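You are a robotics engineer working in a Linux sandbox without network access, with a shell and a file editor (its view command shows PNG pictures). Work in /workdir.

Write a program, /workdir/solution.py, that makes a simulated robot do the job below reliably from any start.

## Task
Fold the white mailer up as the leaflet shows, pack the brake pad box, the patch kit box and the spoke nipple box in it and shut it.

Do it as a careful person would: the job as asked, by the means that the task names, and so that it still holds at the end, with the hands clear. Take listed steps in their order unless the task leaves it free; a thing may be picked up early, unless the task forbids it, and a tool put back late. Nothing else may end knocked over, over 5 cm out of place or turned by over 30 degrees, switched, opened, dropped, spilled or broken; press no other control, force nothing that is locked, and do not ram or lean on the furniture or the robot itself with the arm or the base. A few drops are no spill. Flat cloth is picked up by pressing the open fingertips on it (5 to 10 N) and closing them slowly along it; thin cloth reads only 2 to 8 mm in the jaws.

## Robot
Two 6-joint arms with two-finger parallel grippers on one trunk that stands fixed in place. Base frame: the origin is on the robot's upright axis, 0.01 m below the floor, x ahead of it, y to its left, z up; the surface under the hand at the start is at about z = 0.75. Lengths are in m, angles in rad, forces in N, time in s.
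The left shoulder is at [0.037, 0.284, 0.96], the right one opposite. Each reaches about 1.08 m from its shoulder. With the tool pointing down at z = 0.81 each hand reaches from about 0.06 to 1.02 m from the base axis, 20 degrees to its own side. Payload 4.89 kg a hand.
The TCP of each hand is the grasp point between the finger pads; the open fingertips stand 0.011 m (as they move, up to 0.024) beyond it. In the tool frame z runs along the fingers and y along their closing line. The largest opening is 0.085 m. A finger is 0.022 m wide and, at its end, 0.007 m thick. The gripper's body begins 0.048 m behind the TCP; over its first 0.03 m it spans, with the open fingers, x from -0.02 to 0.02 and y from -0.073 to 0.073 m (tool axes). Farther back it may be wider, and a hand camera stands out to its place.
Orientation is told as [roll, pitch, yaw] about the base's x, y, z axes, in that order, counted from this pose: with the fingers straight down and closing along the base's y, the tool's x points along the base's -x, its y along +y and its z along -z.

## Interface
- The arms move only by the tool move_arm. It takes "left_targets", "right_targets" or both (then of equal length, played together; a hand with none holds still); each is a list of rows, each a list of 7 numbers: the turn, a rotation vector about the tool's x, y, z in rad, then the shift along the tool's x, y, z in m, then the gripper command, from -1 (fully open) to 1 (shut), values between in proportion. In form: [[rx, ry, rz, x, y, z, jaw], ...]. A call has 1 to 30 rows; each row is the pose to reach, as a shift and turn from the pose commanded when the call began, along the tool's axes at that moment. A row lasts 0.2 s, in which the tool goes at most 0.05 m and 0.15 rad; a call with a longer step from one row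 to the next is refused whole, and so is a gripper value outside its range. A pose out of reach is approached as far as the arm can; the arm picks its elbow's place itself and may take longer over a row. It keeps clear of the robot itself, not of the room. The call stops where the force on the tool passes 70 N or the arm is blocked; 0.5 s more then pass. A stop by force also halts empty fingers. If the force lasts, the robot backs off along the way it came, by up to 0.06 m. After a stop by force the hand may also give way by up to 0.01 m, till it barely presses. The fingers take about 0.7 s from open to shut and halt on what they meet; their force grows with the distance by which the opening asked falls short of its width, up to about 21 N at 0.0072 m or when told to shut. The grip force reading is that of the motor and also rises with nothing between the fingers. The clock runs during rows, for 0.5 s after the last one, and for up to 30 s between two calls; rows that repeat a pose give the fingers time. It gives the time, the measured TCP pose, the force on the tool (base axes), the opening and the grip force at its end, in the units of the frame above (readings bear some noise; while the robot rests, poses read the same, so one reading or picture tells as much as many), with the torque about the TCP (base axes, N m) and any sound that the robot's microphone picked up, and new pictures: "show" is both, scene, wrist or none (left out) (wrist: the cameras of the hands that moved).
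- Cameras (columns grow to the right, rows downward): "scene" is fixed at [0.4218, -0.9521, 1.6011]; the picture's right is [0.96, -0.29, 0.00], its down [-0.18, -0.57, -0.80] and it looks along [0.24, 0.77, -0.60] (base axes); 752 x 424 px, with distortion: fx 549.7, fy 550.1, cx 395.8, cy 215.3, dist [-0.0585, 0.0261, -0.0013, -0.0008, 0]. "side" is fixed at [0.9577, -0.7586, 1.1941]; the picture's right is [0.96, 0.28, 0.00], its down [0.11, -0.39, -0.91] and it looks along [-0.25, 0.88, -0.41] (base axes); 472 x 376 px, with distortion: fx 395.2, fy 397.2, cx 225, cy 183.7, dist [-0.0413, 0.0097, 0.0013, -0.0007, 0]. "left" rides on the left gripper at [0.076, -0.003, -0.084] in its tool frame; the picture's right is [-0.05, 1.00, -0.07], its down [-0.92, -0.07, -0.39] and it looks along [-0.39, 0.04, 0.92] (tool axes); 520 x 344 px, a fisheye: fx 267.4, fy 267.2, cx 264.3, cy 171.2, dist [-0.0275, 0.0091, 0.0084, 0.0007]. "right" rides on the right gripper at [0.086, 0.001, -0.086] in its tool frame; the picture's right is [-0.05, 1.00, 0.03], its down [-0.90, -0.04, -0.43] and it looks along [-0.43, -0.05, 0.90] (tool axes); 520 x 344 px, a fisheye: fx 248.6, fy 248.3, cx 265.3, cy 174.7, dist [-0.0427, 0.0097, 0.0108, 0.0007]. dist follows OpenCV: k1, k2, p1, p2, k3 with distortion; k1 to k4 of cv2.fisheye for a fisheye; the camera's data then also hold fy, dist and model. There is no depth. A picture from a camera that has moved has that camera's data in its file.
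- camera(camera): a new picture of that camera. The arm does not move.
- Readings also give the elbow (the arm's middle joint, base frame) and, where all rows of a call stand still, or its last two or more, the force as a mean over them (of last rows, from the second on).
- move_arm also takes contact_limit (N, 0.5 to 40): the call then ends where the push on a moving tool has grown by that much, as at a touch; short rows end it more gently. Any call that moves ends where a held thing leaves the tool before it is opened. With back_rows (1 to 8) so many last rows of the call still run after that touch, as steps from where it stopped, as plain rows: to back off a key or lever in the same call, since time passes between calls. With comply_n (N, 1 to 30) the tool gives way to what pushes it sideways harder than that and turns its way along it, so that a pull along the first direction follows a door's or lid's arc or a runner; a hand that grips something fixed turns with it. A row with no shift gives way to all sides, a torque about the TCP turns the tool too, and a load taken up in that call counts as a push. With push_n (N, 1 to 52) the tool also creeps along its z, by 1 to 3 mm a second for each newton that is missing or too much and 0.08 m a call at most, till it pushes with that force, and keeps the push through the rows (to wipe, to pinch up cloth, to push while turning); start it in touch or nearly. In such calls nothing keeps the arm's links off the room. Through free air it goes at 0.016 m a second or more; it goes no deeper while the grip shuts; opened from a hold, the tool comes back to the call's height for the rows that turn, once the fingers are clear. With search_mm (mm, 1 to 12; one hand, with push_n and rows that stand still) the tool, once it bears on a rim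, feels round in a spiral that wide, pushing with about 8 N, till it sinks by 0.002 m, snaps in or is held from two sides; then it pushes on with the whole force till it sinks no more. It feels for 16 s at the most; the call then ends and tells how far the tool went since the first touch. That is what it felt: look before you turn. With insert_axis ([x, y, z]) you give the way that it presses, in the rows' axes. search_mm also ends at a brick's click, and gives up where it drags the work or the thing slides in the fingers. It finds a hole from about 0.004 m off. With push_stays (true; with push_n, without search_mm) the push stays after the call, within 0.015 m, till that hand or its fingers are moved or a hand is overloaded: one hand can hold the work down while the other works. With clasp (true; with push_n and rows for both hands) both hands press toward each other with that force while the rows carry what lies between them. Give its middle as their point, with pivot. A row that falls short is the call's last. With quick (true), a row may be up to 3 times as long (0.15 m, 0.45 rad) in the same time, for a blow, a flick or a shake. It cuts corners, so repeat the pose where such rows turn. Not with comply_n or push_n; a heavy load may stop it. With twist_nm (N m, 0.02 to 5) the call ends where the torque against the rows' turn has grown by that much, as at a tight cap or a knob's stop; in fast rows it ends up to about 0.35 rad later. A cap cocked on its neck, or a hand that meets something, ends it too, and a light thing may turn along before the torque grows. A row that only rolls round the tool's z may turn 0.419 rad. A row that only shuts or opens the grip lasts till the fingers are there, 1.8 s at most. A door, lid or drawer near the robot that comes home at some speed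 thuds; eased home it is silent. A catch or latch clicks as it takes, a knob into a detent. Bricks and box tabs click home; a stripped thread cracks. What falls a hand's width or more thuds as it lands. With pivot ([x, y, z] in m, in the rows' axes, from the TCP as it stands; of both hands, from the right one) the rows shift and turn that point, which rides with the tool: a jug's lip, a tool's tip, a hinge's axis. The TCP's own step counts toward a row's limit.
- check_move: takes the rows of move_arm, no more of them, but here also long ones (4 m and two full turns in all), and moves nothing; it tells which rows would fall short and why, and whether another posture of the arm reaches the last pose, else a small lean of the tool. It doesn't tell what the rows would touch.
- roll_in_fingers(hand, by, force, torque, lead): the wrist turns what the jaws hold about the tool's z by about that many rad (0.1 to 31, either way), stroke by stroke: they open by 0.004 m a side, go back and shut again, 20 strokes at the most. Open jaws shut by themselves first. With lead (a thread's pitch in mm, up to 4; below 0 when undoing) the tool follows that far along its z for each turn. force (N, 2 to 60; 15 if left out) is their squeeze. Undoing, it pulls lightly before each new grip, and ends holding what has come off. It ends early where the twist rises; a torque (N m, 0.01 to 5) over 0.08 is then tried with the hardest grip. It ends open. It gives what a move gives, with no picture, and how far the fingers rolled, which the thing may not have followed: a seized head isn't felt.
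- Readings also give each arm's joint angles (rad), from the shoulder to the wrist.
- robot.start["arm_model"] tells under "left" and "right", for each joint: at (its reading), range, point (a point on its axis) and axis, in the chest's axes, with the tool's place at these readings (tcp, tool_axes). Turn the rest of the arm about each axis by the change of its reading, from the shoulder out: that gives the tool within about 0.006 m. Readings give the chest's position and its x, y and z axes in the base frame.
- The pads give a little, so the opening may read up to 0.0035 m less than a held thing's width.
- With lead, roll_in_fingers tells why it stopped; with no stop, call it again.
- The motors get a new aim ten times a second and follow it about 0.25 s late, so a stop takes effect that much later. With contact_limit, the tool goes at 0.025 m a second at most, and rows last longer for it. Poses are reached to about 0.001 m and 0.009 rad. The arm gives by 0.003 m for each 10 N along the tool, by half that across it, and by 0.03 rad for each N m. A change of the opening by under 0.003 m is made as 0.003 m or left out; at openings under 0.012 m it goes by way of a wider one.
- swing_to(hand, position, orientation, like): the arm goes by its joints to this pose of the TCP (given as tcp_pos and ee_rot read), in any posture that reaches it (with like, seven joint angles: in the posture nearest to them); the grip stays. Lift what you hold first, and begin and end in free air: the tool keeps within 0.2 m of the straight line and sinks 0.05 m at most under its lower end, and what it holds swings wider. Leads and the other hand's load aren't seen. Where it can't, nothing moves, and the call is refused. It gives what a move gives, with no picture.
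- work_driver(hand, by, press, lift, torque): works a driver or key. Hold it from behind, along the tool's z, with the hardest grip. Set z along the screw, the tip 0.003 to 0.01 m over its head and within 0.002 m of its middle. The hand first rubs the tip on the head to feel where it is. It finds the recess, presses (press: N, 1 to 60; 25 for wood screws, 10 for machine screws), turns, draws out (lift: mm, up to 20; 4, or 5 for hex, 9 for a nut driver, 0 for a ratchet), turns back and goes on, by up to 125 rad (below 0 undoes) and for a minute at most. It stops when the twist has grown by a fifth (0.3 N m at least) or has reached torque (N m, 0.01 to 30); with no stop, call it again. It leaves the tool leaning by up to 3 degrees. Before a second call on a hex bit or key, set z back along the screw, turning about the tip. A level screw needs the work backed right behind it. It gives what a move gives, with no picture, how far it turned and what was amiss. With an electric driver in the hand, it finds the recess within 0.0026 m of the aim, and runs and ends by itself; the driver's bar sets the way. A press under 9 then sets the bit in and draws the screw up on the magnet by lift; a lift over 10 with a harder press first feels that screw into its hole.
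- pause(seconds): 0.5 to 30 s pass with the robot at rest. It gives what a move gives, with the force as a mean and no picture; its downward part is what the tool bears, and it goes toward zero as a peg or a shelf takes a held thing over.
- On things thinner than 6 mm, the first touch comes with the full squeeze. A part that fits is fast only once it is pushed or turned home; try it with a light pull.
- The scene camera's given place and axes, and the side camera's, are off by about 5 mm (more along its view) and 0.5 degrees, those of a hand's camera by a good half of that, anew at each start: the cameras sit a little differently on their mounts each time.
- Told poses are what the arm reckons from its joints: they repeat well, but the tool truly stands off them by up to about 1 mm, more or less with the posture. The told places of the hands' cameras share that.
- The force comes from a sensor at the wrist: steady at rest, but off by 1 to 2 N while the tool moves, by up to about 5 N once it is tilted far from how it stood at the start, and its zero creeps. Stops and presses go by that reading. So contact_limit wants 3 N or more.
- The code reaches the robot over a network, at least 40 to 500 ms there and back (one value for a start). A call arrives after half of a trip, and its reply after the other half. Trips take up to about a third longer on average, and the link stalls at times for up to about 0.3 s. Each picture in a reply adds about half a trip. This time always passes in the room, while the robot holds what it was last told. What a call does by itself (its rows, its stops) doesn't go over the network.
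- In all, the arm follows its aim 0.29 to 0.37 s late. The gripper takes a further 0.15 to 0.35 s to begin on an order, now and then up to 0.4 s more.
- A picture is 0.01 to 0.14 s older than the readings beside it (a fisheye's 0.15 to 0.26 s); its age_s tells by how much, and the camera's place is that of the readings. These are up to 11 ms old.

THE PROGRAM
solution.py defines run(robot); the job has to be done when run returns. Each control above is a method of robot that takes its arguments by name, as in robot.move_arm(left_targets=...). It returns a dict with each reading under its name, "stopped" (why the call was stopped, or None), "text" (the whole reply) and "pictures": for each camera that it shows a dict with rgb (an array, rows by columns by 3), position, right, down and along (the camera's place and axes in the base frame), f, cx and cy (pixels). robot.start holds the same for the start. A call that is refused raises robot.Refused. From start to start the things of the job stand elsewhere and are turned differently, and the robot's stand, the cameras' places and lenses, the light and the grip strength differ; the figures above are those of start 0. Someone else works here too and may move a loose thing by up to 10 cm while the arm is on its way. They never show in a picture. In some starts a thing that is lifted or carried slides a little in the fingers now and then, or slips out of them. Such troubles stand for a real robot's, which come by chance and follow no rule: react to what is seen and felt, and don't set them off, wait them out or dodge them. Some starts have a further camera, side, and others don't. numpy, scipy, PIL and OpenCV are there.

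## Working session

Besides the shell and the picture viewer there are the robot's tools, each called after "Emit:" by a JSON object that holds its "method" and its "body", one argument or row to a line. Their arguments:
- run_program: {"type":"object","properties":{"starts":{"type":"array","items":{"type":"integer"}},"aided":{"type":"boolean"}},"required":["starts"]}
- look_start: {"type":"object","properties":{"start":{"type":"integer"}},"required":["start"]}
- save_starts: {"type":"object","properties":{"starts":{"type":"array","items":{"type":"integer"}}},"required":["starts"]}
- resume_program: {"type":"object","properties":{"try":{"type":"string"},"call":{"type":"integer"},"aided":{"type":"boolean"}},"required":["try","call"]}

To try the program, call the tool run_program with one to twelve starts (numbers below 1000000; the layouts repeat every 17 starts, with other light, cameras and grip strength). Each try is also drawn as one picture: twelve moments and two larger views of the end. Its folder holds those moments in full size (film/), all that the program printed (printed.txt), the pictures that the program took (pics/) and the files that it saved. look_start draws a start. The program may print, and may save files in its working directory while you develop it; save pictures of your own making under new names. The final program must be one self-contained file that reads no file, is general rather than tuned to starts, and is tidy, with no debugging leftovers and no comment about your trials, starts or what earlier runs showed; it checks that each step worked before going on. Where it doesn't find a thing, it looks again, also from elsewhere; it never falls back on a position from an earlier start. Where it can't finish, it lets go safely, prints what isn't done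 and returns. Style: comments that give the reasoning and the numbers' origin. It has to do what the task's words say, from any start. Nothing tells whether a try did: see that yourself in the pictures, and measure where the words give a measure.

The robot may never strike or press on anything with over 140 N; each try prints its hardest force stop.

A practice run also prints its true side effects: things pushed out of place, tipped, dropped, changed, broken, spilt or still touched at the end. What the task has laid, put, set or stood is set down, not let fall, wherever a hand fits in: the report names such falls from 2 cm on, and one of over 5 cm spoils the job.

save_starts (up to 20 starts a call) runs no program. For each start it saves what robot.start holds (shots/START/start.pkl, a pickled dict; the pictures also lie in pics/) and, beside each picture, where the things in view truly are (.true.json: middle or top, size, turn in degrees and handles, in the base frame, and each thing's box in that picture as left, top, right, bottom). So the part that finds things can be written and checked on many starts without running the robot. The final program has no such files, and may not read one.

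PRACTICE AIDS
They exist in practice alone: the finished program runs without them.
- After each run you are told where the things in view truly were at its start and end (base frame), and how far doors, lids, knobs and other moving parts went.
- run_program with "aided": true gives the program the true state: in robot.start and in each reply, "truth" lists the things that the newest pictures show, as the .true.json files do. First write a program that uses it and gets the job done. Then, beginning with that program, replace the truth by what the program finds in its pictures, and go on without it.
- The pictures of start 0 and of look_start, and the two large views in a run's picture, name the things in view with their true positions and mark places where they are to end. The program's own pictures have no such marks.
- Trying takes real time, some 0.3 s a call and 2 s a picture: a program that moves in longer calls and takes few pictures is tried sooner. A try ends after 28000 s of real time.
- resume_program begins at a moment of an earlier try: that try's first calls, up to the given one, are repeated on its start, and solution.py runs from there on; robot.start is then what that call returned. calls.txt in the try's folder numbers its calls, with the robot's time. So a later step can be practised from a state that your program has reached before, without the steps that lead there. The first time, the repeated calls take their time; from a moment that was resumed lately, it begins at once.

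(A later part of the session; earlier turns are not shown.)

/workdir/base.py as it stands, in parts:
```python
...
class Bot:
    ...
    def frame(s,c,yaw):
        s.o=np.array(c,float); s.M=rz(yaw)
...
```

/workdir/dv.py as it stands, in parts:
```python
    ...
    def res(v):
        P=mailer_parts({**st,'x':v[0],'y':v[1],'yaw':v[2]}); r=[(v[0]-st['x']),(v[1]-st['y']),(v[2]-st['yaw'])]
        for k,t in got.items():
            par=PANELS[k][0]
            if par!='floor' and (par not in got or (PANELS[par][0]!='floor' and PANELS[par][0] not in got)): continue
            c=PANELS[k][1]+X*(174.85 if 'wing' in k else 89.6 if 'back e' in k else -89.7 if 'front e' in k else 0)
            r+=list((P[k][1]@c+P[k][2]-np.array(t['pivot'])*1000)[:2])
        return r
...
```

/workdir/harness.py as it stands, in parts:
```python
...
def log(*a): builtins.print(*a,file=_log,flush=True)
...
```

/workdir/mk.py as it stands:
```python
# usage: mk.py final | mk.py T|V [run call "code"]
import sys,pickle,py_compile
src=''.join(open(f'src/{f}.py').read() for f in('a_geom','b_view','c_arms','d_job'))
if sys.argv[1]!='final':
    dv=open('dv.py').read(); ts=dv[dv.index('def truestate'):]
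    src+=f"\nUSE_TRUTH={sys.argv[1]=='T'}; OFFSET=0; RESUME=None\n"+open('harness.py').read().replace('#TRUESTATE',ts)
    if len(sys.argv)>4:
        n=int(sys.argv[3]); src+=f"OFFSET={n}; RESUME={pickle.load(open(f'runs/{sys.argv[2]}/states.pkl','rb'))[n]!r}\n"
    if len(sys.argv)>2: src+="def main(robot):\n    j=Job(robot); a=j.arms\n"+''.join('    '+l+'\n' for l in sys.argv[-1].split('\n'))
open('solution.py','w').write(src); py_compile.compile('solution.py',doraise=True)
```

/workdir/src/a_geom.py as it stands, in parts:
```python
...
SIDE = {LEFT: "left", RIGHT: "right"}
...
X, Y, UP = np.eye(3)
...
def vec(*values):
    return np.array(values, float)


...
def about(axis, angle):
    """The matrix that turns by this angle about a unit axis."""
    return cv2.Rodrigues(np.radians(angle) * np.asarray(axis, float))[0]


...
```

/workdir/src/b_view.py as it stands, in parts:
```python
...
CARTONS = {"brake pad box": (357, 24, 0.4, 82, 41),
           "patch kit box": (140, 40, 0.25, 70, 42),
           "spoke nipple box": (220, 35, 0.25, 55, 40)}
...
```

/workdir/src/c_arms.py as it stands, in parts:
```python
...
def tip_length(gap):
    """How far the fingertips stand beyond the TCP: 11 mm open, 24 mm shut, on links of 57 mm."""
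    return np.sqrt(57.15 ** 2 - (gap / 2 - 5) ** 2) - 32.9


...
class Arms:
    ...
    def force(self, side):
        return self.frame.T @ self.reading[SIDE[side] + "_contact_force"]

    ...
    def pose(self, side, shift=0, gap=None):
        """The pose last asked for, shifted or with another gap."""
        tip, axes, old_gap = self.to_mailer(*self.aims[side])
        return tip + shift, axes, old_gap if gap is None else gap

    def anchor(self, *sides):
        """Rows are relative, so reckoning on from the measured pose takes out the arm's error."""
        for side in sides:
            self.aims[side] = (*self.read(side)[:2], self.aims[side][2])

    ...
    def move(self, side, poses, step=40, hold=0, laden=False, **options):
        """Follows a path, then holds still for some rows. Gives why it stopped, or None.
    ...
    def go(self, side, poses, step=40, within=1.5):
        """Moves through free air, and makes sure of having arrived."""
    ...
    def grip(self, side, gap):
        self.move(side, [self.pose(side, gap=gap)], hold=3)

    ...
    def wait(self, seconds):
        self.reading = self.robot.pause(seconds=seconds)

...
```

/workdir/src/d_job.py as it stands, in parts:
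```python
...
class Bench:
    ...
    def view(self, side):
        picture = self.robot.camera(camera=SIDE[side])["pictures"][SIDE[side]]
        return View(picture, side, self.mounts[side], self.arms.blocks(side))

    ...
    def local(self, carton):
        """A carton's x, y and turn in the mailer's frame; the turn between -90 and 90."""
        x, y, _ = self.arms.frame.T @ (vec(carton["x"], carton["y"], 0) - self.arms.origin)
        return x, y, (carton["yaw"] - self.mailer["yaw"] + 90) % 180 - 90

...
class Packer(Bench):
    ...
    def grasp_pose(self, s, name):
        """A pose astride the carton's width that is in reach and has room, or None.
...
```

```bash
cd /workdir && for d in runs/071_*; do echo $d; grep PROBE $d/log.txt; done
```

```text
runs/071_start12
PROBE b 40.0 -0.10>0.0: 0.0 0.0 0.0 /0.1 P0.3 | 0.15>0.0: 0.1 0.1 0.1 /0.1 P0.7 | 0.40>0.0: 0.0 0.2 0.0 /0.1 P0.1 | 0.65>0.0: 0.0 0.1 0.1 /0.1 P0.0 | 0.90>-0.5: 2.8 1.5 0.8 /0.9 P1.1 | 1.15>-0.5: 4.2 2.0 1.3 /0.7 P2.3
PROBE p 41.0 -0.10>0.2: 0.0 0.1 0.0 /0.0 P0.5 | 0.15>0.7: 0.1 0.0 0.1 /0.1 P-0.7 | 0.40>-0.1: 1.2 1.1 0.9 /0.6 P1.2 | 0.65>-0.1: 0.3 0.0 0.0 /0.2 P0.1 | 0.90>-0.1: 3.0 1.4 0.1 /1.5 P1.9 | 1.15>-0.7: 3.8 1.8 4.8 /5.2 P5.1
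PROBE s 39.0 -0.10>0.2: 0.0 0.0 0.0 /0.1 P0.1 | 0.15>0.2: 0.0 0.0 0.1 /0.1 P0.1 | 0.40>-0.1: 1.6 0.7 0.2 /0.3 P1.1 | 0.65>-0.1: 0.3 0.2 0.0 /0.2 P0.2 | 0.90>-0.1: 4.7 1.7 0.6 /0.9 P1.0 | 1.15>-0.6: 3.6 1.6 5.1 /4.6 P5.1
runs/071_start202954
PROBE b 42.0 -0.10>0.2: 0.0 0.1 0.1 /0.0 P0.1 | 0.15>0.2: 0.1 0.1 0.1 /0.1 P0.1 | 0.40>-0.4: 0.3 0.3 0.0 /0.0 P-0.1 | 0.65>-0.4: 0.0 0.1 0.0 /0.1 P0.4 | 0.90>-0.4: 0.0 0.1 0.1 /0.1 P0.2 | 1.15>-0.4: 1.5 1.2 0.5 /0.9 P0.7
PROBE p 45.0 -0.10>0.4: 0.0 0.1 0.1 /0.0 P0.0 | 0.15>0.4: 0.1 0.1 0.1 /0.0 P0.5 | 0.40>-0.2: 1.3 0.3 0.1 /0.3 P0.3 | 0.65>-0.2: 0.0 0.1 0.0 /0.0 P-0.4 | 0.90>-0.2: 1.0 0.8 1.2 /0.4 P1.1 | 1.15>-0.5: 1.6 0.9 2.4 /3.0 P2.3
PROBE s 41.0 -0.10>0.6: 0.4 0.6 0.2 /0.1 P-0.1 | 0.15>0.6: 0.6 0.1 0.1 /0.0 P0.3 | 0.40>0.6: 1.8 1.1 0.4 /0.3 P0.8 | 0.65>-0.4: 1.6 0.8 2.6 /2.5 P2.5 | 0.90>-0.4: 3.0 1.3 2.6 /2.3 P2.7 | 1.15>-0.4: 2.9 3.6 4.0 /3.9 P3.8
runs/071_start31
PROBE b 43.0 -0.10>0.6: 0.1 0.1 0.1 /0.1 P-0.2 | 0.15>-0.2: 0.1 0.9 0.2 /0.0 P0.2 | 0.40>-0.2: 0.0 0.1 0.0 /0.3 P-0.2 | 0.65>-0.2: 0.0 0.0 0.1 /0.1 P0.0 | 0.90>-0.2: 0.3 0.0 0.0 /0.1 P0.1 | 1.15>-0.5: 2.6 1.7 1.3 /1.4 P0.7
PROBE p 40.0 -0.10>-0.4: 0.1 0.1 0.1 /0.0 P0.4 | 0.15>-0.4: 0.0 0.2 0.1 /0.1 P0.3 | 0.40>0.0: 0.0 0.0 0.0 /0.0 P0.4 | 0.65>-0.4: 0.2 0.1 0.0 /0.1 P0.2 | 0.90>-0.4: 0.2 0.2 0.4 /0.3 P0.2 | 1.15>-0.8: 0.0 2.7 1.7 /1.2 P1.5
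PROBE s 37.0 -0.10>-0.3: 0.7 0.1 0.0 /0.4 P0.2 | 0.15>-0.3: 0.4 0.7 0.2 /0.6 P0.0 | 0.40>-0.3: 0.6 0.0 0.1 /0.0 P-0.2 | 0.65>-0.6: 0.3 2.7 2.3 /2.2 P2.1 | 0.90>-0.3: 0.8 1.4 1.4 /1.2 P0.3 | 1.15>-0.3: 3.0 2.3 1.3 /1.6 P1.6
runs/071_start400941
PROBE b 42.0 -0.10>0.2: 0.1 0.1 0.0 /0.0 P0.4 | 0.15>0.2: 0.1 0.0 0.1 /0.0 P0.4 | 0.40>-0.1: 0.9 0.3 0.1 /0.0 P-0.4 | 0.65>-0.4: 1.2 0.6 0.7 /1.1 P1.9 | 0.90>-0.1: 0.3 1.1 0.7 /0.7 P1.2 | 1.15>-0.1: 1.4 1.8 0.1 /1.2 P1.7
PROBE p 45.0 -0.10>0.2: 0.1 0.1 0.1 /0.0 P0.2 | 0.15>0.2: 0.0 0.2 0.1 /0.0 P0.2 | 0.40>0.2: 0.0 0.0 0.1 /0.2 P-0.1 | 0.65>-0.1: 1.1 0.6 0.0 /0.0 P0.5 | 0.90>-0.1: 0.0 0.1 0.0 /0.1 P-0.1 | 1.15>-0.4: 0.6 1.3 1.1 /1.0 P2.3
PROBE s 43.0 -0.10>0.2: 0.0 0.0 0.0 /0.0 P0.2 | 0.15>0.2: 0.0 0.0 0.0 /0.1 P0.3 | 0.40>-0.1: 0.6 0.0 0.0 /0.1 P-0.3 | 0.65>-0.1: 1.1 1.0 0.4 /0.2 P0.4 | 0.90>-0.1: 1.6 0.8 1.1 /1.0 P2.4 | 1.15>-0.1: 1.4 1.1 1.0 /1.6 P2.0
```

```bash
cd /workdir
cat x0.txt > xc.txt; cat >> xc.txt <<'EOF'
rng=np.random.default_rng(1)
a.grip(1,0); a.grip(1,0); S=a.reading['left_grip_force']; a.grip(1,85); thr=min(.75+S/45,2.2); log('PROBE strength',S,round(thr,2))
for n,s in zip(CARTONS,(1,-1,-1)):
    p=j.grasp_pose(s,n)
    if p is None: continue
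    w=j.cartons[n]['width']; a.go(s,[(p[0]+90*UP,*p[1:])]); j.view(s); a.go(s,[(p[0]+28*UP,*p[1:])]); a.wait(3)
    def place():
        t=T[n]; j.cartons[n].update(x=t['centre'][0]*1000,y=t['centre'][1]*1000,yaw=t['yaw']); x,y,turn=j.local(j.cartons[n]); return vec(x,y,0),turn
    _,t0=place(); p=j.grasp_pose(s,n)
    if p is None: a.go(s,[a.pose(s,90*UP)]); continue
    a.go(s,[(p[0]+28*UP,*p[1:])]); res=[]; last=w-.7
    for rep in range(5):
        P,t1=place(); R=about(UP,(t1-t0+90)%180-90+rng.uniform(-.7,.7))@p[1]; P=P+rng.uniform(-.7,.7)*R[:,1]+5.5*UP+rng.uniform(-2,2)*R[:,0]*(1,1,0)
        a.heard=''; a.move(s,[(P+20*UP,R,w+10),(P,R,w+10)],hold=1,step=10); a.anchor(s); g=last+1.2+rng.uniform(0,.25); o=[]
        while g>w-6:
            st=a.move(s,[a.pose(s,gap=g+4.5)]*3+[a.pose(s,gap=g)],hold=2); f=a.reading[SIDE[s]+'_grip_force']; o.append(f"{f:.1f}"+'s'*bool(st))
            if f>=thr: break
            g-=.25
        last=g
        rel=lambda: a.frame.T@(np.array(T[n]['centre'])*1000-a.origin)-a.tip(s)
        r0=rel(); a.move(s,[a.pose(s,12*UP)],hold=1,laden=True)
        a.move(s,[a.pose(s,50*UP),a.pose(s),a.pose(s,25*Y*s),a.pose(s)],step=25,hold=8,laden=True); r1=rel(); f2=a.reading[SIDE[s]+'_grip_force']; tilt=T[n]['tilt']
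        a.move(s,[a.pose(s,-10*UP)],step=5); a.wait(2); z1=a.force(s)[2]
        tip,ax,g0=a.pose(s); a.move(s,[(tip+(tip_length(w+8)-tip_length(g0))*ax[:,2],ax,w+8)],hold=3); a.wait(2)
        res.append(f"{' '.join(o[-3:])} d{w-g:.1f} wt{a.force(s)[2]-z1:.1f} sl{(r1-r0)[2]:.1f} t{tilt:.0f} f{f2:.1f} {a.heard}")
        a.move(s,[a.pose(s,20*UP)])
    log('PROBE',n[0],'| '.join(res))
    a.go(s,[a.pose(s,70*UP)])
EOF
python3 mk.py V "$(cat xc.txt)"
```

```text
(no output)
```

Emit:
{"method": "run_program", "body": {
  "starts": [400941,202954,5,691173,779321,1],
  "aided": true
}}

```text
start 400941: the program ran to its end; ended at 653 s after 265 calls; force stops 0; side effects: patch box broken; picture: runs/072_start400941/film.png
truly, at the start (base frame, m): white mailer middle [0.432, 0.057, 0.732], turned -105.0 degrees; brake pad box middle [0.389, 0.396, 0.739], turned -99.0 degrees; white mailer inside top [0.436, 0.056, 0.733], turned -105.0 degrees; patch kit box middle [0.492, -0.264, 0.738], turned -90.0 degrees; spoke nipple box middle [0.619, -0.265, 0.739], turned -56.0 degrees; white mailer left inner wall middle [0.483, 0.248, 0.732], turned to 0.0 degrees (shut 90.0, open 0.0); white mailer left wall top middle [0.474, 0.214, 0.732], turned to 0.0 degrees (shut 90.0, open 0.0); white mailer left back ear middle [0.546, 0.146, 0.732], turned to 0.0 degrees (shut 90.0, open 0.0); white mailer left outer wall middle [0.465, 0.179, 0.732], turned to -0.0 degrees (shut 90.0, open 0.0); white mailer left lid wing middle [0.63, 0.115, 0.732], turned to 0.0 degrees (shut 90.0, open 0.0); white mailer left front ear middle [0.377, 0.191, 0.732], turned to -0.0 degrees (shut 90.0, open 0.0); white mailer back wall middle [0.519, 0.034, 0.732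], turned to -0.0 degrees (shut 90.0, open 0.0); white mailer right lid wing middle [0.576, -0.09, 0.732], turned to 0.0 degrees (shut 90.0, open 0.0); mailer leaflet middle [0.867, 0.135, 0.863], turned -101.0 degrees; white mailer lid middle [0.603, 0.012, 0.732], turned to -0.0 degrees (shut 90.0, open 0.0); white mailer front wall middle [0.347, 0.08, 0.732], turned to 0.0 degrees (shut 90.0, open 0.0)
truly, at the end (base frame, m): white mailer middle [0.432, 0.057, 0.732], turned -105.0 degrees; brake pad box middle [0.39, 0.396, 0.739], turned -100.0 degrees; white mailer inside top [0.436, 0.056, 0.733], turned -105.0 degrees; patch kit box middle [0.496, -0.255, 0.738], turned -88.0 degrees; spoke nipple box middle [0.622, -0.263, 0.739], turned -56.0 degrees; white mailer right lid wing middle [0.576, -0.09, 0.732], turned to 0.0 degrees (shut 90.0, open 0.0); white mailer left inner wall middle [0.483, 0.248, 0.732], turned to 0.0 degrees (shut 90.0, open 0.0); white mailer left wall top middle [0.474, 0.214, 0.732], turned to 0.0 degrees (shut 90.0, open 0.0); white mailer left front ear middle [0.377, 0.191, 0.732], turned to -0.0 degrees (shut 90.0, open 0.0); orange t-shirt middle [0.749, -0.453, 0.76], its own corners (two of the hem, then the upper outer ends) [[0.669, -0.443, 0.732], [0.742, -0.483, 0.735], [0.748, -0.54, 0.731], [0.682, -0.373, 0.731]], the middle of its top edge [0.849, -0.465, 0.739], 18% lying open; white mailer right back ear middle [0.488, -0.076, 0.732], turned to 0.0 degrees (shut 90.0, open 0.0); white mailer left outer wall middle [0.465, 0.179, 0.732], turned to -0.0 degrees (shut 90.0, open 0.0); white mailer tuck flap middle [0.684, -0.009, 0.732], turned to -0.0 degrees (shut 90.0, open 0.0); white mailer right inner wall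 middle [0.382, -0.133, 0.732], turned to 0.0 degrees (shut 90.0, open 0.0); white mailer lid middle [0.603, 0.012, 0.732], turned to -0.0 degrees (shut 90.0, open 0.0); white mailer right wall top middle [0.391, -0.099, 0.732], turned to 0.0 degrees (shut 90.0, open 0.0)
truly, parts that move: white mailer left inner wall turns from 90 (shut) to 0 (open) degrees: 0 at the start, 0 to 0 on the way, 0 at the end; white mailer left wall top turns from 90 (shut) to 0 (open) degrees: 0 at the start, 0 to 0 on the way, 0 at the end; white mailer left back ear turns from 90 (shut) to 0 (open) degrees: 0 at the start, 0 to 0 on the way, 0 at the end; white mailer left outer wall turns from 90 (shut) to 0 (open) degrees: -0 at the start, -0 to -0 on the way, -0 at the end; white mailer left lid wing turns from 90 (shut) to 0 (open) degrees: 0 at the start, 0 to 0 on the way, 0 at the end; white mailer left front ear turns from 90 (shut) to 0 (open) degrees: -0 at the start, -0 to -0 on the way, -0 at the end; white mailer back wall turns from 90 (shut) to 0 (open) degrees: -0 at the start, -0 to -0 on the way, -0 at the end; white mailer right lid wing turns from 90 (shut) to 0 (open) degrees: 0 at the start, 0 to 0 on the way, 0 at the end

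start 202954: the program ran to its end; ended at 503 s after 249 calls; force stops 0; side effects: none; picture: runs/072_start202954/film.png
truly, at the start (base frame, m): white mailer middle [0.704, 0.06, 0.744], turned -99.0 degrees; brake pad box middle [0.871, 0.329, 0.751], turned -3.0 degrees; white mailer inside top [0.708, 0.059, 0.745], turned -99.0 degrees; patch kit box middle [0.562, -0.2, 0.75], turned -128.0 degrees; spoke nipple box middle [0.661, -0.278, 0.751], turned -135.0 degrees; white mailer left front ear middle [0.634, 0.187, 0.744], turned to -0.0 degrees (shut 90.0, open 0.0); white mailer left inner wall middle [0.733, 0.255, 0.744], turned to 0.0 degrees (shut 90.0, open 0.0); white mailer left wall top middle [0.728, 0.22, 0.744], turned to 0.0 degrees (shut 90.0, open 0.0); white mailer left outer wall middle [0.723, 0.185, 0.744], turned to -0.0 degrees (shut 90.0, open 0.0); white mailer right inner wall middle [0.675, -0.135, 0.744], turned to 0.0 degrees (shut 90.0, open 0.0); white mailer front wall middle [0.616, 0.073, 0.744], turned to 0.0 degrees (shut 90.0, open 0.0); white mailer right wall top middle [0.68, -0.1, 0.744], turned to 0.0 degrees (shut 90.0, open 0.0); white mailer left back ear middle [0.808, 0.161, 0.744], turned to 0.0 degrees (shut 90.0, open 0.0); white mailer right front ear middle [0.6, -0.041, 0.744], turned to -0.0 degrees (shut 90.0, open 0.0); white mailer right outer wall middle [0.685, -0.065, 0.744], turned to -0.0 degrees (shut 90.0, open 0.0); white mailer right back ear middle [0.774, -0.067, 0.744], turned to 0.0 degrees (shut 90.0, open 0.0)
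truly, at the end (base frame, m): white mailer middle [0.704, 0.06, 0.744], turned -99.0 degrees; brake pad box middle [0.87, 0.328, 0.751], turned -3.0 degrees; white mailer inside top [0.708, 0.059, 0.745], turned -99.0 degrees; patch kit box middle [0.56, -0.199, 0.75], turned -129.0 degrees; spoke nipple box middle [0.657, -0.277, 0.751], turned -133.0 degrees; white mailer right inner wall middle [0.675, -0.135, 0.744], turned to 0.0 degrees (shut 90.0, open 0.0); white mailer left inner wall middle [0.733, 0.255, 0.744], turned to 0.0 degrees (shut 90.0, open 0.0); white mailer left wall top middle [0.728, 0.22, 0.744], turned to 0.0 degrees (shut 90.0, open 0.0); white mailer left back ear middle [0.808, 0.161, 0.744], turned to 0.0 degrees (shut 90.0, open 0.0); white mailer right wall top middle [0.68, -0.1, 0.744], turned to 0.0 degrees (shut 90.0, open 0.0); white mailer left lid wing middle [0.894, 0.139, 0.744], turned to 0.0 degrees (shut 90.0, open 0.0); white mailer left outer wall middle [0.723, 0.185, 0.744], turned to -0.0 degrees (shut 90.0, open 0.0); white mailer right outer wall middle [0.685, -0.065, 0.744], turned to -0.0 degrees (shut 90.0, open 0.0); white mailer right back ear middle [0.774, -0.067, 0.744], turned to 0.0 degrees (shut 90.0, open 0.0); white mailer right front ear middle [0.6, -0.041, 0.744], turned to -0.0 degrees (shut 90.0, open 0.0); orange t-shirt middle [0.615, -0.547, 0.773], its own corners (two of the hem, then the upper outer ends) [[0.561, -0.488, 0.744], [0.59, -0.565, 0.747], [0.558, -0.612, 0.744], [0.617, -0.442, 0.744]], the middle of its top edge [0.684, -0.621, 0.751], 18% lying open
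truly, parts that move: white mailer left front ear turns from 90 (shut) to 0 (open) degrees: -0 at the start, -0 to -0 on the way, -0 at the end; white mailer left inner wall turns from 90 (shut) to 0 (open) degrees: 0 at the start, 0 to 0 on the way, 0 at the end; white mailer left wall top turns from 90 (shut) to 0 (open) degrees: 0 at the start, 0 to 0 on the way, 0 at the end; white mailer left outer wall turns from 90 (shut) to 0 (open) degrees: -0 at the start, -0 to -0 on the way, -0 at the end; white mailer right inner wall turns from 90 (shut) to 0 (open) degrees: 0 at the start, 0 to 0 on the way, 0 at the end; white mailer front wall turns from 90 (shut) to 0 (open) degrees: 0 at the start, 0 to 0 on the way, 0 at the end; white mailer right wall top turns from 90 (shut) to 0 (open) degrees: 0 at the start, 0 to 0 on the way, 0 at the end; white mailer left back ear turns from 90 (shut) to 0 (open) degrees: 0 at the start, 0 to 0 on the way, 0 at the end

start 5: the program ran to its end; ended at 525 s after 244 calls; force stops 0; side effects: none; picture: runs/072_start5/film.png
truly, at the start (base frame, m): white mailer middle [0.646, -0.029, 0.745], turned -109.0 degrees; brake pad box middle [0.636, 0.342, 0.752], turned 27.0 degrees; white mailer inside top [0.65, -0.031, 0.746], turned -109.0 degrees; patch kit box middle [0.664, -0.325, 0.751], turned -103.0 degrees; spoke nipple box middle [0.771, -0.307, 0.752], turned -95.0 degrees; white mailer left inner wall middle [0.712, 0.157, 0.745], turned to 0.0 degrees (shut 90.0, open 0.0); white mailer left wall top middle [0.7, 0.123, 0.745], turned to 0.0 degrees (shut 90.0, open 0.0); white mailer left outer wall middle [0.688, 0.09, 0.745], turned to -0.0 degrees (shut 90.0, open 0.0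); white mailer left front ear middle [0.602, 0.108, 0.745], turned to -0.0 degrees (shut 90.0, open 0.0); white mailer left back ear middle [0.767, 0.05, 0.745], turned to 0.0 degrees (shut 90.0, open 0.0); white mailer front wall middle [0.563, 0.0, 0.745], turned to 0.0 degrees (shut 90.0, open 0.0); white mailer left lid wing middle [0.848, 0.012, 0.745], turned to 0.0 degrees (shut 90.0, open 0.0); white mailer back wall middle [0.73, -0.059, 0.745], turned to -0.0 degrees (shut 90.0, open 0.0); white mailer right inner wall middle [0.58, -0.215, 0.745], turned to 0.0 degrees (shut 90.0, open 0.0); white mailer right wall top middle [0.592, -0.182, 0.745], turned to 0.0 degrees (shut 90.0, open 0.0); orange t-shirt middle [0.906, -0.534, 0.774], its own corners (two of the hem, then the upper outer ends) [[0.828, -0.516, 0.745], [0.896, -0.563, 0.748], [0.898, -0.619, 0.745], [0.847, -0.447, 0.745]], the middle of its top edge [1.005, -0.554, 0.752], 18% lying open
truly, at the end (base frame, m): white mailer middle [0.646, -0.029, 0.745], turned -109.0 degrees; brake pad box middle [0.636, 0.342, 0.752], turned 26.0 degrees; white mailer inside top [0.65, -0.031, 0.746], turned -109.0 degrees; patch kit box middle [0.664, -0.326, 0.751], turned -103.0 degrees; spoke nipple box middle [0.768, -0.307, 0.752], turned -96.0 degrees; white mailer right lid wing middle [0.777, -0.188, 0.745], turned to 0.0 degrees (shut 90.0, open 0.0); white mailer right back ear middle [0.69, -0.167, 0.745], turned to 0.0 degrees (shut 90.0, open 0.0); white mailer left inner wall middle [0.712, 0.157, 0.745], turned to 0.0 degrees (shut 90.0, open 0.0); white mailer right inner wall middle [0.58, -0.215, 0.745], turned to 0.0 degrees (shut 90.0, open 0.0); white mailer right wall top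 middle [0.592, -0.182, 0.745], turned to 0.0 degrees (shut 90.0, open 0.0); white mailer left wall top middle [0.7, 0.123, 0.745], turned to 0.0 degrees (shut 90.0, open 0.0); white mailer lid middle [0.813, -0.088, 0.745], turned to -0.0 degrees (shut 90.0, open 0.0); white mailer tuck flap middle [0.891, -0.116, 0.745], turned to -0.0 degrees (shut 90.0, open 0.0); white mailer right outer wall middle [0.604, -0.148, 0.745], turned to -0.0 degrees (shut 90.0, open 0.0); white mailer left front ear middle [0.602, 0.108, 0.745], turned to -0.0 degrees (shut 90.0, open 0.0); orange t-shirt middle [0.906, -0.534, 0.774], its own corners (two of the hem, then the upper outer ends) [[0.828, -0.516, 0.745], [0.896, -0.563, 0.748], [0.898, -0.619, 0.745], [0.847, -0.447, 0.745]], the middle of its top edge [1.005, -0.554, 0.752], 18% lying open
truly, parts that move: white mailer left inner wall turns from 90 (shut) to 0 (open) degrees: 0 at the start, 0 to 0 on the way, 0 at the end; white mailer left wall top turns from 90 (shut) to 0 (open) degrees: 0 at the start, 0 to 0 on the way, 0 at the end; white mailer left outer wall turns from 90 (shut) to 0 (open) degrees: -0 at the start, -0 to -0 on the way, -0 at the end; white mailer left front ear turns from 90 (shut) to 0 (open) degrees: -0 at the start, -0 to -0 on the way, -0 at the end; white mailer left back ear turns from 90 (shut) to 0 (open) degrees: 0 at the start, 0 to 0 on the way, 0 at the end; white mailer front wall turns from 90 (shut) to 0 (open) degrees: 0 at the start, 0 to 0 on the way, 0 at the end; white mailer left lid wing turns from 90 (shut) to 0 (open) degrees: 0 at the start, 0 to 0 on the way, 0 at the end; white mailer back wall turns from 90 (shut) to 0 (open) degrees: -0 at the start, -0 to -0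 on the way, -0 at the end

start 691173: the program ran to its end; ended at 490 s after 246 calls; force stops 0; side effects: none; picture: runs/072_start691173/film.png
truly, at the start (base frame, m): white mailer middle [0.434, -0.068, 0.742], turned -108.0 degrees; brake pad box middle [0.454, 0.364, 0.748], turned -168.0 degrees; white mailer inside top [0.438, -0.069, 0.743], turned -108.0 degrees; patch kit box middle [0.438, -0.323, 0.748], turned -99.0 degrees; spoke nipple box middle [0.579, -0.305, 0.749], turned -84.0 degrees; white mailer right lid wing middle [0.568, -0.224, 0.742], turned to 0.0 degrees (shut 90.0, open 0.0); white mailer left inner wall middle [0.496, 0.119, 0.742], turned to 0.0 degrees (shut 90.0, open 0.0); orange t-shirt middle [0.682, -0.563, 0.77], its own corners (two of the hem, then the upper outer ends) [[0.605, -0.542, 0.742], [0.671, -0.592, 0.745], [0.67, -0.649, 0.741], [0.628, -0.474, 0.741]], the middle of its top edge [0.781, -0.589, 0.749], 18% lying open; white mailer left wall top middle [0.485, 0.086, 0.742], turned to 0.0 degrees (shut 90.0, open 0.0); white mailer right back ear middle [0.481, -0.204, 0.742], turned to 0.0 degrees (shut 90.0, open 0.0); white mailer left outer wall middle [0.474, 0.052, 0.742], turned to -0.0 degrees (shut 90.0, open 0.0); white mailer left back ear middle [0.553, 0.014, 0.742], turned to 0.0 degrees (shut 90.0, open 0.0); white mailer left front ear middle [0.387, 0.069, 0.742], turned to -0.0 degrees (shut 90.0, open 0.0); white mailer right inner wall middle [0.371, -0.254, 0.742], turned to 0.0 degrees (shut 90.0, open 0.0); white mailer right wall top middle [0.383, -0.221, 0.742], turned to 0.0 degrees (shut 90.0, open 0.0); white mailer tuck flap middle [0.681, -0.15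, 0.742], turned to -0.0 degrees (shut 90.0, open 0.0)
truly, at the end (base frame, m): white mailer middle [0.434, -0.068, 0.742], turned -108.0 degrees; brake pad box middle [0.454, 0.365, 0.748], turned -169.0 degrees; white mailer inside top [0.438, -0.069, 0.743], turned -108.0 degrees; patch kit box middle [0.437, -0.324, 0.748], turned -99.0 degrees; spoke nipple box middle [0.576, -0.306, 0.749], turned -84.0 degrees; white mailer right lid wing middle [0.568, -0.224, 0.742], turned to 0.0 degrees (shut 90.0, open 0.0); white mailer right back ear middle [0.481, -0.204, 0.742], turned to 0.0 degrees (shut 90.0, open 0.0); white mailer lid middle [0.601, -0.123, 0.742], turned to -0.0 degrees (shut 90.0, open 0.0); white mailer tuck flap middle [0.681, -0.15, 0.742], turned to -0.0 degrees (shut 90.0, open 0.0); white mailer right inner wall middle [0.371, -0.254, 0.742], turned to 0.0 degrees (shut 90.0, open 0.0); white mailer right wall top middle [0.383, -0.221, 0.742], turned to 0.0 degrees (shut 90.0, open 0.0); white mailer right outer wall middle [0.394, -0.187, 0.742], turned to -0.0 degrees (shut 90.0, open 0.0); white mailer back wall middle [0.518, -0.096, 0.742], turned to -0.0 degrees (shut 90.0, open 0.0); white mailer left inner wall middle [0.496, 0.119, 0.742], turned to 0.0 degrees (shut 90.0, open 0.0); orange t-shirt middle [0.682, -0.563, 0.77], its own corners (two of the hem, then the upper outer ends) [[0.605, -0.542, 0.742], [0.671, -0.592, 0.745], [0.67, -0.649, 0.741], [0.628, -0.474, 0.741]], the middle of its top edge [0.781, -0.589, 0.749], 18% lying open; white mailer left wall top middle [0.485, 0.086, 0.742], turned to 0.0 degrees (shut 90.0, open 0.0)
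truly, parts that move: white mailer right lid wing turns from 90 (shut) to 0 (open) degrees: 0 at the start, 0 to 0 on the way, 0 at the end; white mailer left inner wall turns from 90 (shut) to 0 (open) degrees: 0 at the start, 0 to 0 on the way, 0 at the end; white mailer left wall top turns from 90 (shut) to 0 (open) degrees: 0 at the start, 0 to 0 on the way, 0 at the end; white mailer right back ear turns from 90 (shut) to 0 (open) degrees: 0 at the start, 0 to 0 on the way, 0 at the end; white mailer left outer wall turns from 90 (shut) to 0 (open) degrees: -0 at the start, -0 to -0 on the way, -0 at the end; white mailer left back ear turns from 90 (shut) to 0 (open) degrees: 0 at the start, 0 to 0 on the way, 0 at the end; white mailer left front ear turns from 90 (shut) to 0 (open) degrees: -0 at the start, -0 to -0 on the way, -0 at the end; white mailer right inner wall turns from 90 (shut) to 0 (open) degrees: 0 at the start, 0 to 0 on the way, 0 at the end

start 779321: the program ran to its end; ended at 526 s after 247 calls; force stops 0; side effects: none; picture: runs/072_start779321/film.png
truly, at the start (base frame, m): white mailer middle [0.395, -0.101, 0.744], turned -58.0 degrees; brake pad box middle [0.42, 0.211, 0.75], turned -86.0 degrees; white mailer inside top [0.398, -0.099, 0.745], turned -58.0 degrees; patch kit box middle [0.381, -0.386, 0.751], turned -85.0 degrees; spoke nipple box middle [0.473, -0.386, 0.75], turned -131.0 degrees; white mailer lid middle [0.544, -0.008, 0.744], turned to -0.0 degrees (shut 90.0, open 0.0); white mailer tuck flap middle [0.615, 0.037, 0.744], turned to -0.0 degrees (shut 90.0, open 0.0); white mailer left lid wing middle [0.488, 0.082, 0.744], turned to 0.0 degrees (shut 90.0, open 0.0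); white mailer back wall middle [0.47, -0.054, 0.744], turned to -0.0 degrees (shut 90.0, open 0.0); white mailer right lid wing middle [0.601, -0.098, 0.744], turned to 0.0 degrees (shut 90.0, open 0.0); white mailer left back ear middle [0.408, 0.043, 0.744], turned to 0.0 degrees (shut 90.0, open 0.0); white mailer right back ear middle [0.53, -0.152, 0.744], turned to 0.0 degrees (shut 90.0, open 0.0); white mailer right inner wall middle [0.499, -0.268, 0.744], turned to 0.0 degrees (shut 90.0, open 0.0); white mailer right wall top middle [0.48, -0.238, 0.744], turned to 0.0 degrees (shut 90.0, open 0.0); mailer leaflet middle [0.826, -0.138, 0.875], turned -98.0 degrees; white mailer left outer wall middle [0.328, 0.006, 0.744], turned to -0.0 degrees (shut 90.0, open 0.0)
truly, at the end (base frame, m): white mailer middle [0.395, -0.101, 0.744], turned -58.0 degrees; brake pad box middle [0.42, 0.211, 0.75], turned -87.0 degrees; white mailer inside top [0.398, -0.099, 0.745], turned -58.0 degrees; patch kit box middle [0.38, -0.388, 0.751], turned -85.0 degrees; spoke nipple box middle [0.472, -0.387, 0.75], turned -131.0 degrees; white mailer right inner wall middle [0.499, -0.268, 0.744], turned to 0.0 degrees (shut 90.0, open 0.0); white mailer left lid wing middle [0.488, 0.082, 0.744], turned to 0.0 degrees (shut 90.0, open 0.0); white mailer right wall top middle [0.48, -0.238, 0.744], turned to 0.0 degrees (shut 90.0, open 0.0); white mailer right front ear middle [0.381, -0.245, 0.744], turned to -0.0 degrees (shut 90.0, open 0.0); white mailer left back ear middle [0.408, 0.043, 0.744], turned to 0.0 degrees (shut 90.0, open 0.0); white mailer right outer wall middle [0.461, -0.208, 0.744], turned to -0.0 degrees (shut 90.0, open 0.0); white mailer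 left inner wall middle [0.29, 0.066, 0.744], turned to 0.0 degrees (shut 90.0, open 0.0); white mailer left wall top middle [0.309, 0.036, 0.744], turned to -0.0 degrees (shut 90.0, open 0.0); white mailer left outer wall middle [0.328, 0.006, 0.744], turned to -0.0 degrees (shut 90.0, open 0.0); white mailer right back ear middle [0.53, -0.152, 0.744], turned to 0.0 degrees (shut 90.0, open 0.0); white mailer lid middle [0.544, -0.008, 0.744], turned to -0.0 degrees (shut 90.0, open 0.0)
truly, parts that move: white mailer lid turns from 90 (shut) to 0 (open) degrees: -0 at the start, -0 to -0 on the way, -0 at the end; white mailer tuck flap turns from 90 (shut) to 0 (open) degrees: -0 at the start, -0 to -0 on the way, -0 at the end; white mailer left lid wing turns from 90 (shut) to 0 (open) degrees: 0 at the start, 0 to 0 on the way, 0 at the end; white mailer back wall turns from 90 (shut) to 0 (open) degrees: -0 at the start, -0 to -0 on the way, -0 at the end; white mailer right lid wing turns from 90 (shut) to 0 (open) degrees: 0 at the start, 0 to 0 on the way, 0 at the end; white mailer left back ear turns from 90 (shut) to 0 (open) degrees: 0 at the start, 0 to 0 on the way, 0 at the end; white mailer right back ear turns from 90 (shut) to 0 (open) degrees: 0 at the start, 0 to 0 on the way, 0 at the end; white mailer right inner wall turns from 90 (shut) to 0 (open) degrees: 0 at the start, 0 to 0 on the way, 0 at the end

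start 1: the program ran to its end; ended at 556 s after 245 calls; force stops 0; side effects: none; picture: runs/072_start1/film.png
truly, at the start (base frame, m): white mailer middle [0.626, 0.003, 0.736], turned -104.0 degrees; brake pad box middle [0.707, 0.321, 0.742], turned 83.0 degrees; white mailer inside top [0.63, 0.002, 0.737], turned -104.0 degrees; patch kit box middle [0.574, -0.282, 0.743], turned -117.0 degrees; spoke nipple box middle [0.653, -0.294, 0.743], turned -92.0 degrees; white mailer left front ear middle [0.568, 0.136, 0.736], turned to -0.0 degrees (shut 90.0, open 0.0); white mailer right lid wing middle [0.772, -0.142, 0.736], turned to 0.0 degrees (shut 90.0, open 0.0); white mailer right back ear middle [0.683, -0.13, 0.736], turned to 0.0 degrees (shut 90.0, open 0.0); white mailer right inner wall middle [0.579, -0.188, 0.736], turned to 0.0 degrees (shut 90.0, open 0.0); white mailer front wall middle [0.54, 0.024, 0.736], turned to 0.0 degrees (shut 90.0, open 0.0); white mailer left outer wall middle [0.656, 0.125, 0.736], turned to -0.0 degrees (shut 90.0, open 0.0); white mailer right wall top middle [0.587, -0.154, 0.736], turned to 0.0 degrees (shut 90.0, open 0.0); white mailer left wall top middle [0.665, 0.16, 0.736], turned to 0.0 degrees (shut 90.0, open 0.0); white mailer left inner wall middle [0.673, 0.194, 0.736], turned to 0.0 degrees (shut 90.0, open 0.0); white mailer right outer wall middle [0.596, -0.119, 0.736], turned to -0.0 degrees (shut 90.0, open 0.0); white mailer left back ear middle [0.738, 0.094, 0.736], turned to 0.0 degrees (shut 90.0, open 0.0)
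truly, at the end (base frame, m): white mailer middle [0.626, 0.003, 0.736], turned -104.0 degrees; brake pad box middle [0.709, 0.321, 0.742], turned 83.0 degrees; white mailer inside top [0.63, 0.002, 0.737], turned -104.0 degrees; patch kit box middle [0.574, -0.282, 0.743], turned -117.0 degrees; spoke nipple box middle [0.651, -0.297, 0.743], turned -90.0 degrees; white mailer right inner wall middle [0.579, -0.188, 0.736], turned to 0.0 degrees (shut 90.0, open 0.0); white mailer left inner wall middle [0.673, 0.194, 0.736], turned to 0.0 degrees (shut 90.0, open 0.0); white mailer right wall top middle [0.587, -0.154, 0.736], turned to 0.0 degrees (shut 90.0, open 0.0); white mailer left wall top middle [0.665, 0.16, 0.736], turned to 0.0 degrees (shut 90.0, open 0.0); white mailer right back ear middle [0.683, -0.13, 0.736], turned to 0.0 degrees (shut 90.0, open 0.0); white mailer right outer wall middle [0.596, -0.119, 0.736], turned to -0.0 degrees (shut 90.0, open 0.0); white mailer right lid wing middle [0.772, -0.142, 0.736], turned to 0.0 degrees (shut 90.0, open 0.0); white mailer left outer wall middle [0.656, 0.125, 0.736], turned to -0.0 degrees (shut 90.0, open 0.0); white mailer left back ear middle [0.738, 0.094, 0.736], turned to 0.0 degrees (shut 90.0, open 0.0); white mailer left front ear middle [0.568, 0.136, 0.736], turned to -0.0 degrees (shut 90.0, open 0.0); white mailer right front ear middle [0.513, -0.088, 0.736], turned to -0.0 degrees (shut 90.0, open 0.0)
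truly, parts that move: white mailer left front ear turns from 90 (shut) to 0 (open) degrees: -0 at the start, -0 to -0 on the way, -0 at the end; white mailer right lid wing turns from 90 (shut) to 0 (open) degrees: 0 at the start, 0 to 0 on the way, 0 at the end; white mailer right back ear turns from 90 (shut) to 0 (open) degrees: 0 at the start, 0 to 0 on the way, 0 at the end; white mailer right inner wall turns from 90 (shut) to 0 (open) degrees: 0 at the start, 0 to 0 on the way, 0 at the end; white mailer front wall turns from 90 (shut) to 0 (open) degrees: 0 at the start, 0 to 0 on the way, 0 at the end; white mailer left outer wall turns from 90 (shut) to 0 (open) degrees: -0 at the start, -0 to -0 on the way, -0 at the end; white mailer right wall top turns from 90 (shut) to 0 (open) degrees: 0 at the start, 0 to 0 on the way, 0 at the end; white mailer left wall top turns from 90 (shut) to 0 (open) degrees: 0 at the start, 0 to 0 on the way, 0 at the end
```

```bash
cd /workdir && for d in runs/072_*; do echo $d; grep PROBE $d/log.txt; done
```

```text
runs/072_start1
PROBE strength 43.2 1.71
PROBE b 0.2 0.0 1.8 d0.8 wt0.5 sl-0.2 t0 f2.2 | 0.1 0.0 1.9 d0.7 wt0.1 sl0.2 t0 f1.5 | 0.5 0.7 2.3 d1.1 wt0.2 sl0.1 t0 f2.5 | 0.8 0.4 2.6 d1.1 wt0.4 sl-0.5 t0 f3.2 | 0.0 0.0 1.9 d0.5 wt0.2 sl0.0 t0 f1.3 
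PROBE p 0.2 0.0 2.0 d0.0 wt0.0 sl-0.1 t0 f1.6 | 0.6 0.1 2.6 d0.5 wt0.2 sl0.2 t0 f1.9 | 0.1 0.0 1.8 d-0.2 wt0.4 sl-0.7 t0 f1.6 | 0.6 0.2 2.4 d0.3 wt0.6 sl-0.3 t0 f2.1 | 1.5 0.7 2.5 d0.4 wt0.3 sl0.1 t0 f3.1 
PROBE s 0.1 0.2 2.6 d0.9 wt0.1 sl-0.7 t0 f2.2 | 0.5 0.8 2.3 d1.0 wt0.4 sl-0.3 t0 f2.6 | 1.4 0.7 2.8 d1.1 wt0.2 sl-0.3 t0 f3.0 | 1.4 0.9 2.9 d0.9 wt0.4 sl-0.1 t0 f3.0 | 1.1 0.1 2.5 d1.1 wt0.0 sl0.0 t0 f2.9 
runs/072_start202954
PROBE strength 28.7 1.39
PROBE b 1.0 0.7 1.8 d1.5 wt0.1 sl-0.1 t0 f1.8 | 0.9 0.6 1.6 d1.5 wt0.6 sl-0.2 t0 f1.9 | 1.0 1.0 1.7 d1.9 wt0.5 sl0.0 t0 f2.4 | 0.0 0.2 1.4 d1.1 wt0.5 sl0.5 t0 f1.3 | 0.9 0.4 1.4 d1.3 wt0.6 sl-0.2 t0 f1.9 
PROBE p 1.1 0.7 1.7 d1.3 wt0.5 sl-0.4 t0 f1.7 | 0.2 0.1 1.5 d0.5 wt0.0 sl-0.4 t0 f1.3 | 0.0 1.3 2.9 d1.3 wt0.4 sl-0.5 t0 f2.6 | 0.1 0.0 1.6 d0.8 wt0.1 sl0.1 t0 f1.0 | 1.1 0.7 1.9 d1.4 wt0.2 sl0.0 t0 f2.2 
PROBE s 0.3 0.0 1.4 d0.4 wt0.2 sl-0.2 t0 f1.8 | 0.7 0.0 1.5 d0.5 wt0.1 sl-0.5 t0 f1.1 | 0.0 0.0 1.5 d-0.1 wt0.0 sl0.0 t0 f1.3 | 0.7 0.2 1.4 d0.2 wt0.4 sl0.0 t0 f2.0 | 0.8 0.1 2.2 d0.4 wt0.1 sl-0.5 t0 f1.6 
runs/072_start400941
PROBE strength 16.2 1.11
PROBE b 0.1 0.1 1.2 d0.5 wt0.4 sl-0.2 t0 f1.2 | 0.1 0.0 2.0 d0.7 wt0.4 sl0.0 t0 f1.1 | 0.5 1.1 2.4 d1.1 wt0.4 sl0.0 t0 f1.9 | 0.2 0.1 1.2 d0.3 wt0.5 sl0.1 t0 f1.4 | 0.0 0.8 1.3 d1.3 wt0.6 sl-0.8 t0 f1.3 
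PROBE p 0.0 0.1 0.0 d6.0 wt-0.1 sl-11.7 t0 f0.0 crack| 0.0 0.1 1.1 d6.2 wt0.3 sl0.1 t0 f1.0 | 0.0 0.3 0.1 d6.0 wt0.2 sl-12.6 t0 f0.1 | 0.0 0.1 0.1 d6.1 wt-15.8 sl-12.2 t0 f0.0 | 0.0 0.1 0.3 d6.1 wt0.5 sl-0.5 t0 f1.1 
PROBE s 0.2 1.0 2.1 d1.2 wt0.6 sl0.2 t0 f1.7 | 1.0 0.7 1.5 d1.3 wt0.5 sl0.0 t0 f1.5 | 0.1 0.8 1.6 d1.1 wt0.1 sl-0.1 t0 f1.8 | 0.7 1.1 1.5 d1.2 wt0.2 sl-0.8 t0 f1.8 | 0.8 0.2 1.3 d0.9 wt0.5 sl0.0 t0 f0.9 
runs/072_start5
PROBE strength 18.7 1.17
PROBE b 1.1 0.2 1.4 d1.3 wt0.0 sl-0.8 t0 f1.6 | 0.1 0.1 1.6 d1.0 wt0.5 sl-0.4 t0 f1.3 | 0.1 0.1 1.4 d1.1 wt0.7 sl0.8 t0 f1.9 | 0.2 0.9 2.3 d1.1 wt0.5 sl-0.2 t0 f1.2 | 0.0 0.0 1.2 d1.0 wt0.3 sl0.0 t0 f1.6 
PROBE p 0.1 0.0 2.0 d0.8 wt0.2 sl0.5 t0 f1.2 | 0.9 0.0 1.8 d0.5 wt0.1 sl0.0 t0 f1.3 | 0.1 0.1 1.7 d0.8 wt0.4 sl0.1 t0 f0.7 | 0.9 0.0 1.4 d0.6 wt0.1 sl-0.3 t0 f2.4 | 0.5 0.1 1.8 d0.4 wt0.4 sl-0.3 t0 f1.4 
PROBE s 0.2 0.0 2.2 d0.4 wt0.5 sl0.3 t0 f1.3 | 0.1 0.2 2.0 d0.3 wt0.3 sl0.7 t0 f1.3 | 0.1 0.9 2.0 d0.6 wt0.2 sl0.3 t0 f1.6 | 0.1 0.1 1.7 d0.2 wt0.0 sl-0.4 t0 f1.6 | 0.0 0.0 2.0 d0.4 wt0.4 sl0.1 t0 f1.4 
runs/072_start691173
PROBE strength 24.3 1.29
PROBE b 0.1 0.2 1.7 d1.0 wt0.5 sl0.8 t0 f1.7 | 0.1 0.1 2.1 d1.2 wt0.5 sl-0.1 t0 f2.2 | 0.9 0.6 2.7 d1.1 wt0.6 sl0.4 t0 f2.3 | 0.0 0.1 2.8 d1.1 wt0.6 sl0.7 t0 f2.9 | 0.6 0.2 2.9 d1.0 wt0.4 sl-0.1 t0 f2.6 
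PROBE p 0.3 0.0 1.9 d0.8 wt0.0 sl0.6 t0 f2.5 | 0.0 1.3 d-0.3 wt0.5 sl0.8 t0 f0.7 | 0.0 0.2 1.8 d0.5 wt0.0 sl0.1 t0 f2.0 | 0.3 0.2 2.0 d0.6 wt0.0 sl0.5 t0 f2.6 | 0.1 0.0 1.8 d0.6 wt0.1 sl-0.1 t0 f2.3 
PROBE s 0.7 0.1 2.1 d0.4 wt0.1 sl-0.5 t0 f2.6 | 0.7 0.1 2.4 d0.5 wt0.2 sl-0.5 t0 f2.6 | 0.0 0.1 2.8 d0.4 wt0.4 sl0.2 t0 f2.3 | 0.3 0.1 2.3 d0.4 wt0.6 sl0.1 t0 f2.4 | 0.0 0.1 2.1 d0.6 wt-0.5 sl-0.6 t0 f2.6 
runs/072_start779321
PROBE strength 23.3 1.27
PROBE b 1.2 0.6 1.9 d1.0 wt0.6 sl0.6 t0 f2.3 | 0.0 0.0 1.6 d0.5 wt0.3 sl0.4 t0 f1.4 | 1.0 0.2 2.5 d0.9 wt0.4 sl0.1 t0 f1.7 | 0.9 1.1 2.4 d0.8 wt0.5 sl0.8 t0 f2.0 | 0.7 0.8 1.7 d1.0 wt0.5 sl0.8 t0 f2.4 
PROBE p 0.6 0.2 2.2 d1.0 wt0.1 sl-0.4 t0 f0.7 | 0.7 0.4 2.0 d1.0 wt0.1 sl0.5 t0 f1.5 | 0.0 0.0 1.4 d0.5 wt0.2 sl-0.3 t0 f1.2 | 0.6 0.5 1.4 d1.1 wt0.4 sl0.2 t0 f1.1 | 1.1 0.6 1.9 d1.1 wt0.5 sl-0.5 t0 f2.6 
PROBE s 0.0 0.1 1.3 d0.7 wt-0.1 sl-0.2 t0 f1.4 | 1.0 0.1 1.8 d0.8 wt0.4 sl0.6 t0 f2.6 | 0.7 1.1 2.5 d0.9 wt0.3 sl0.9 t0 f2.5 | 0.7 0.0 2.2 d0.9 wt-0.1 sl-0.3 t0 f2.2 | 0.1 0.1 1.4 d0.4 wt0.8 sl-0.3 t0 f1.0 
```

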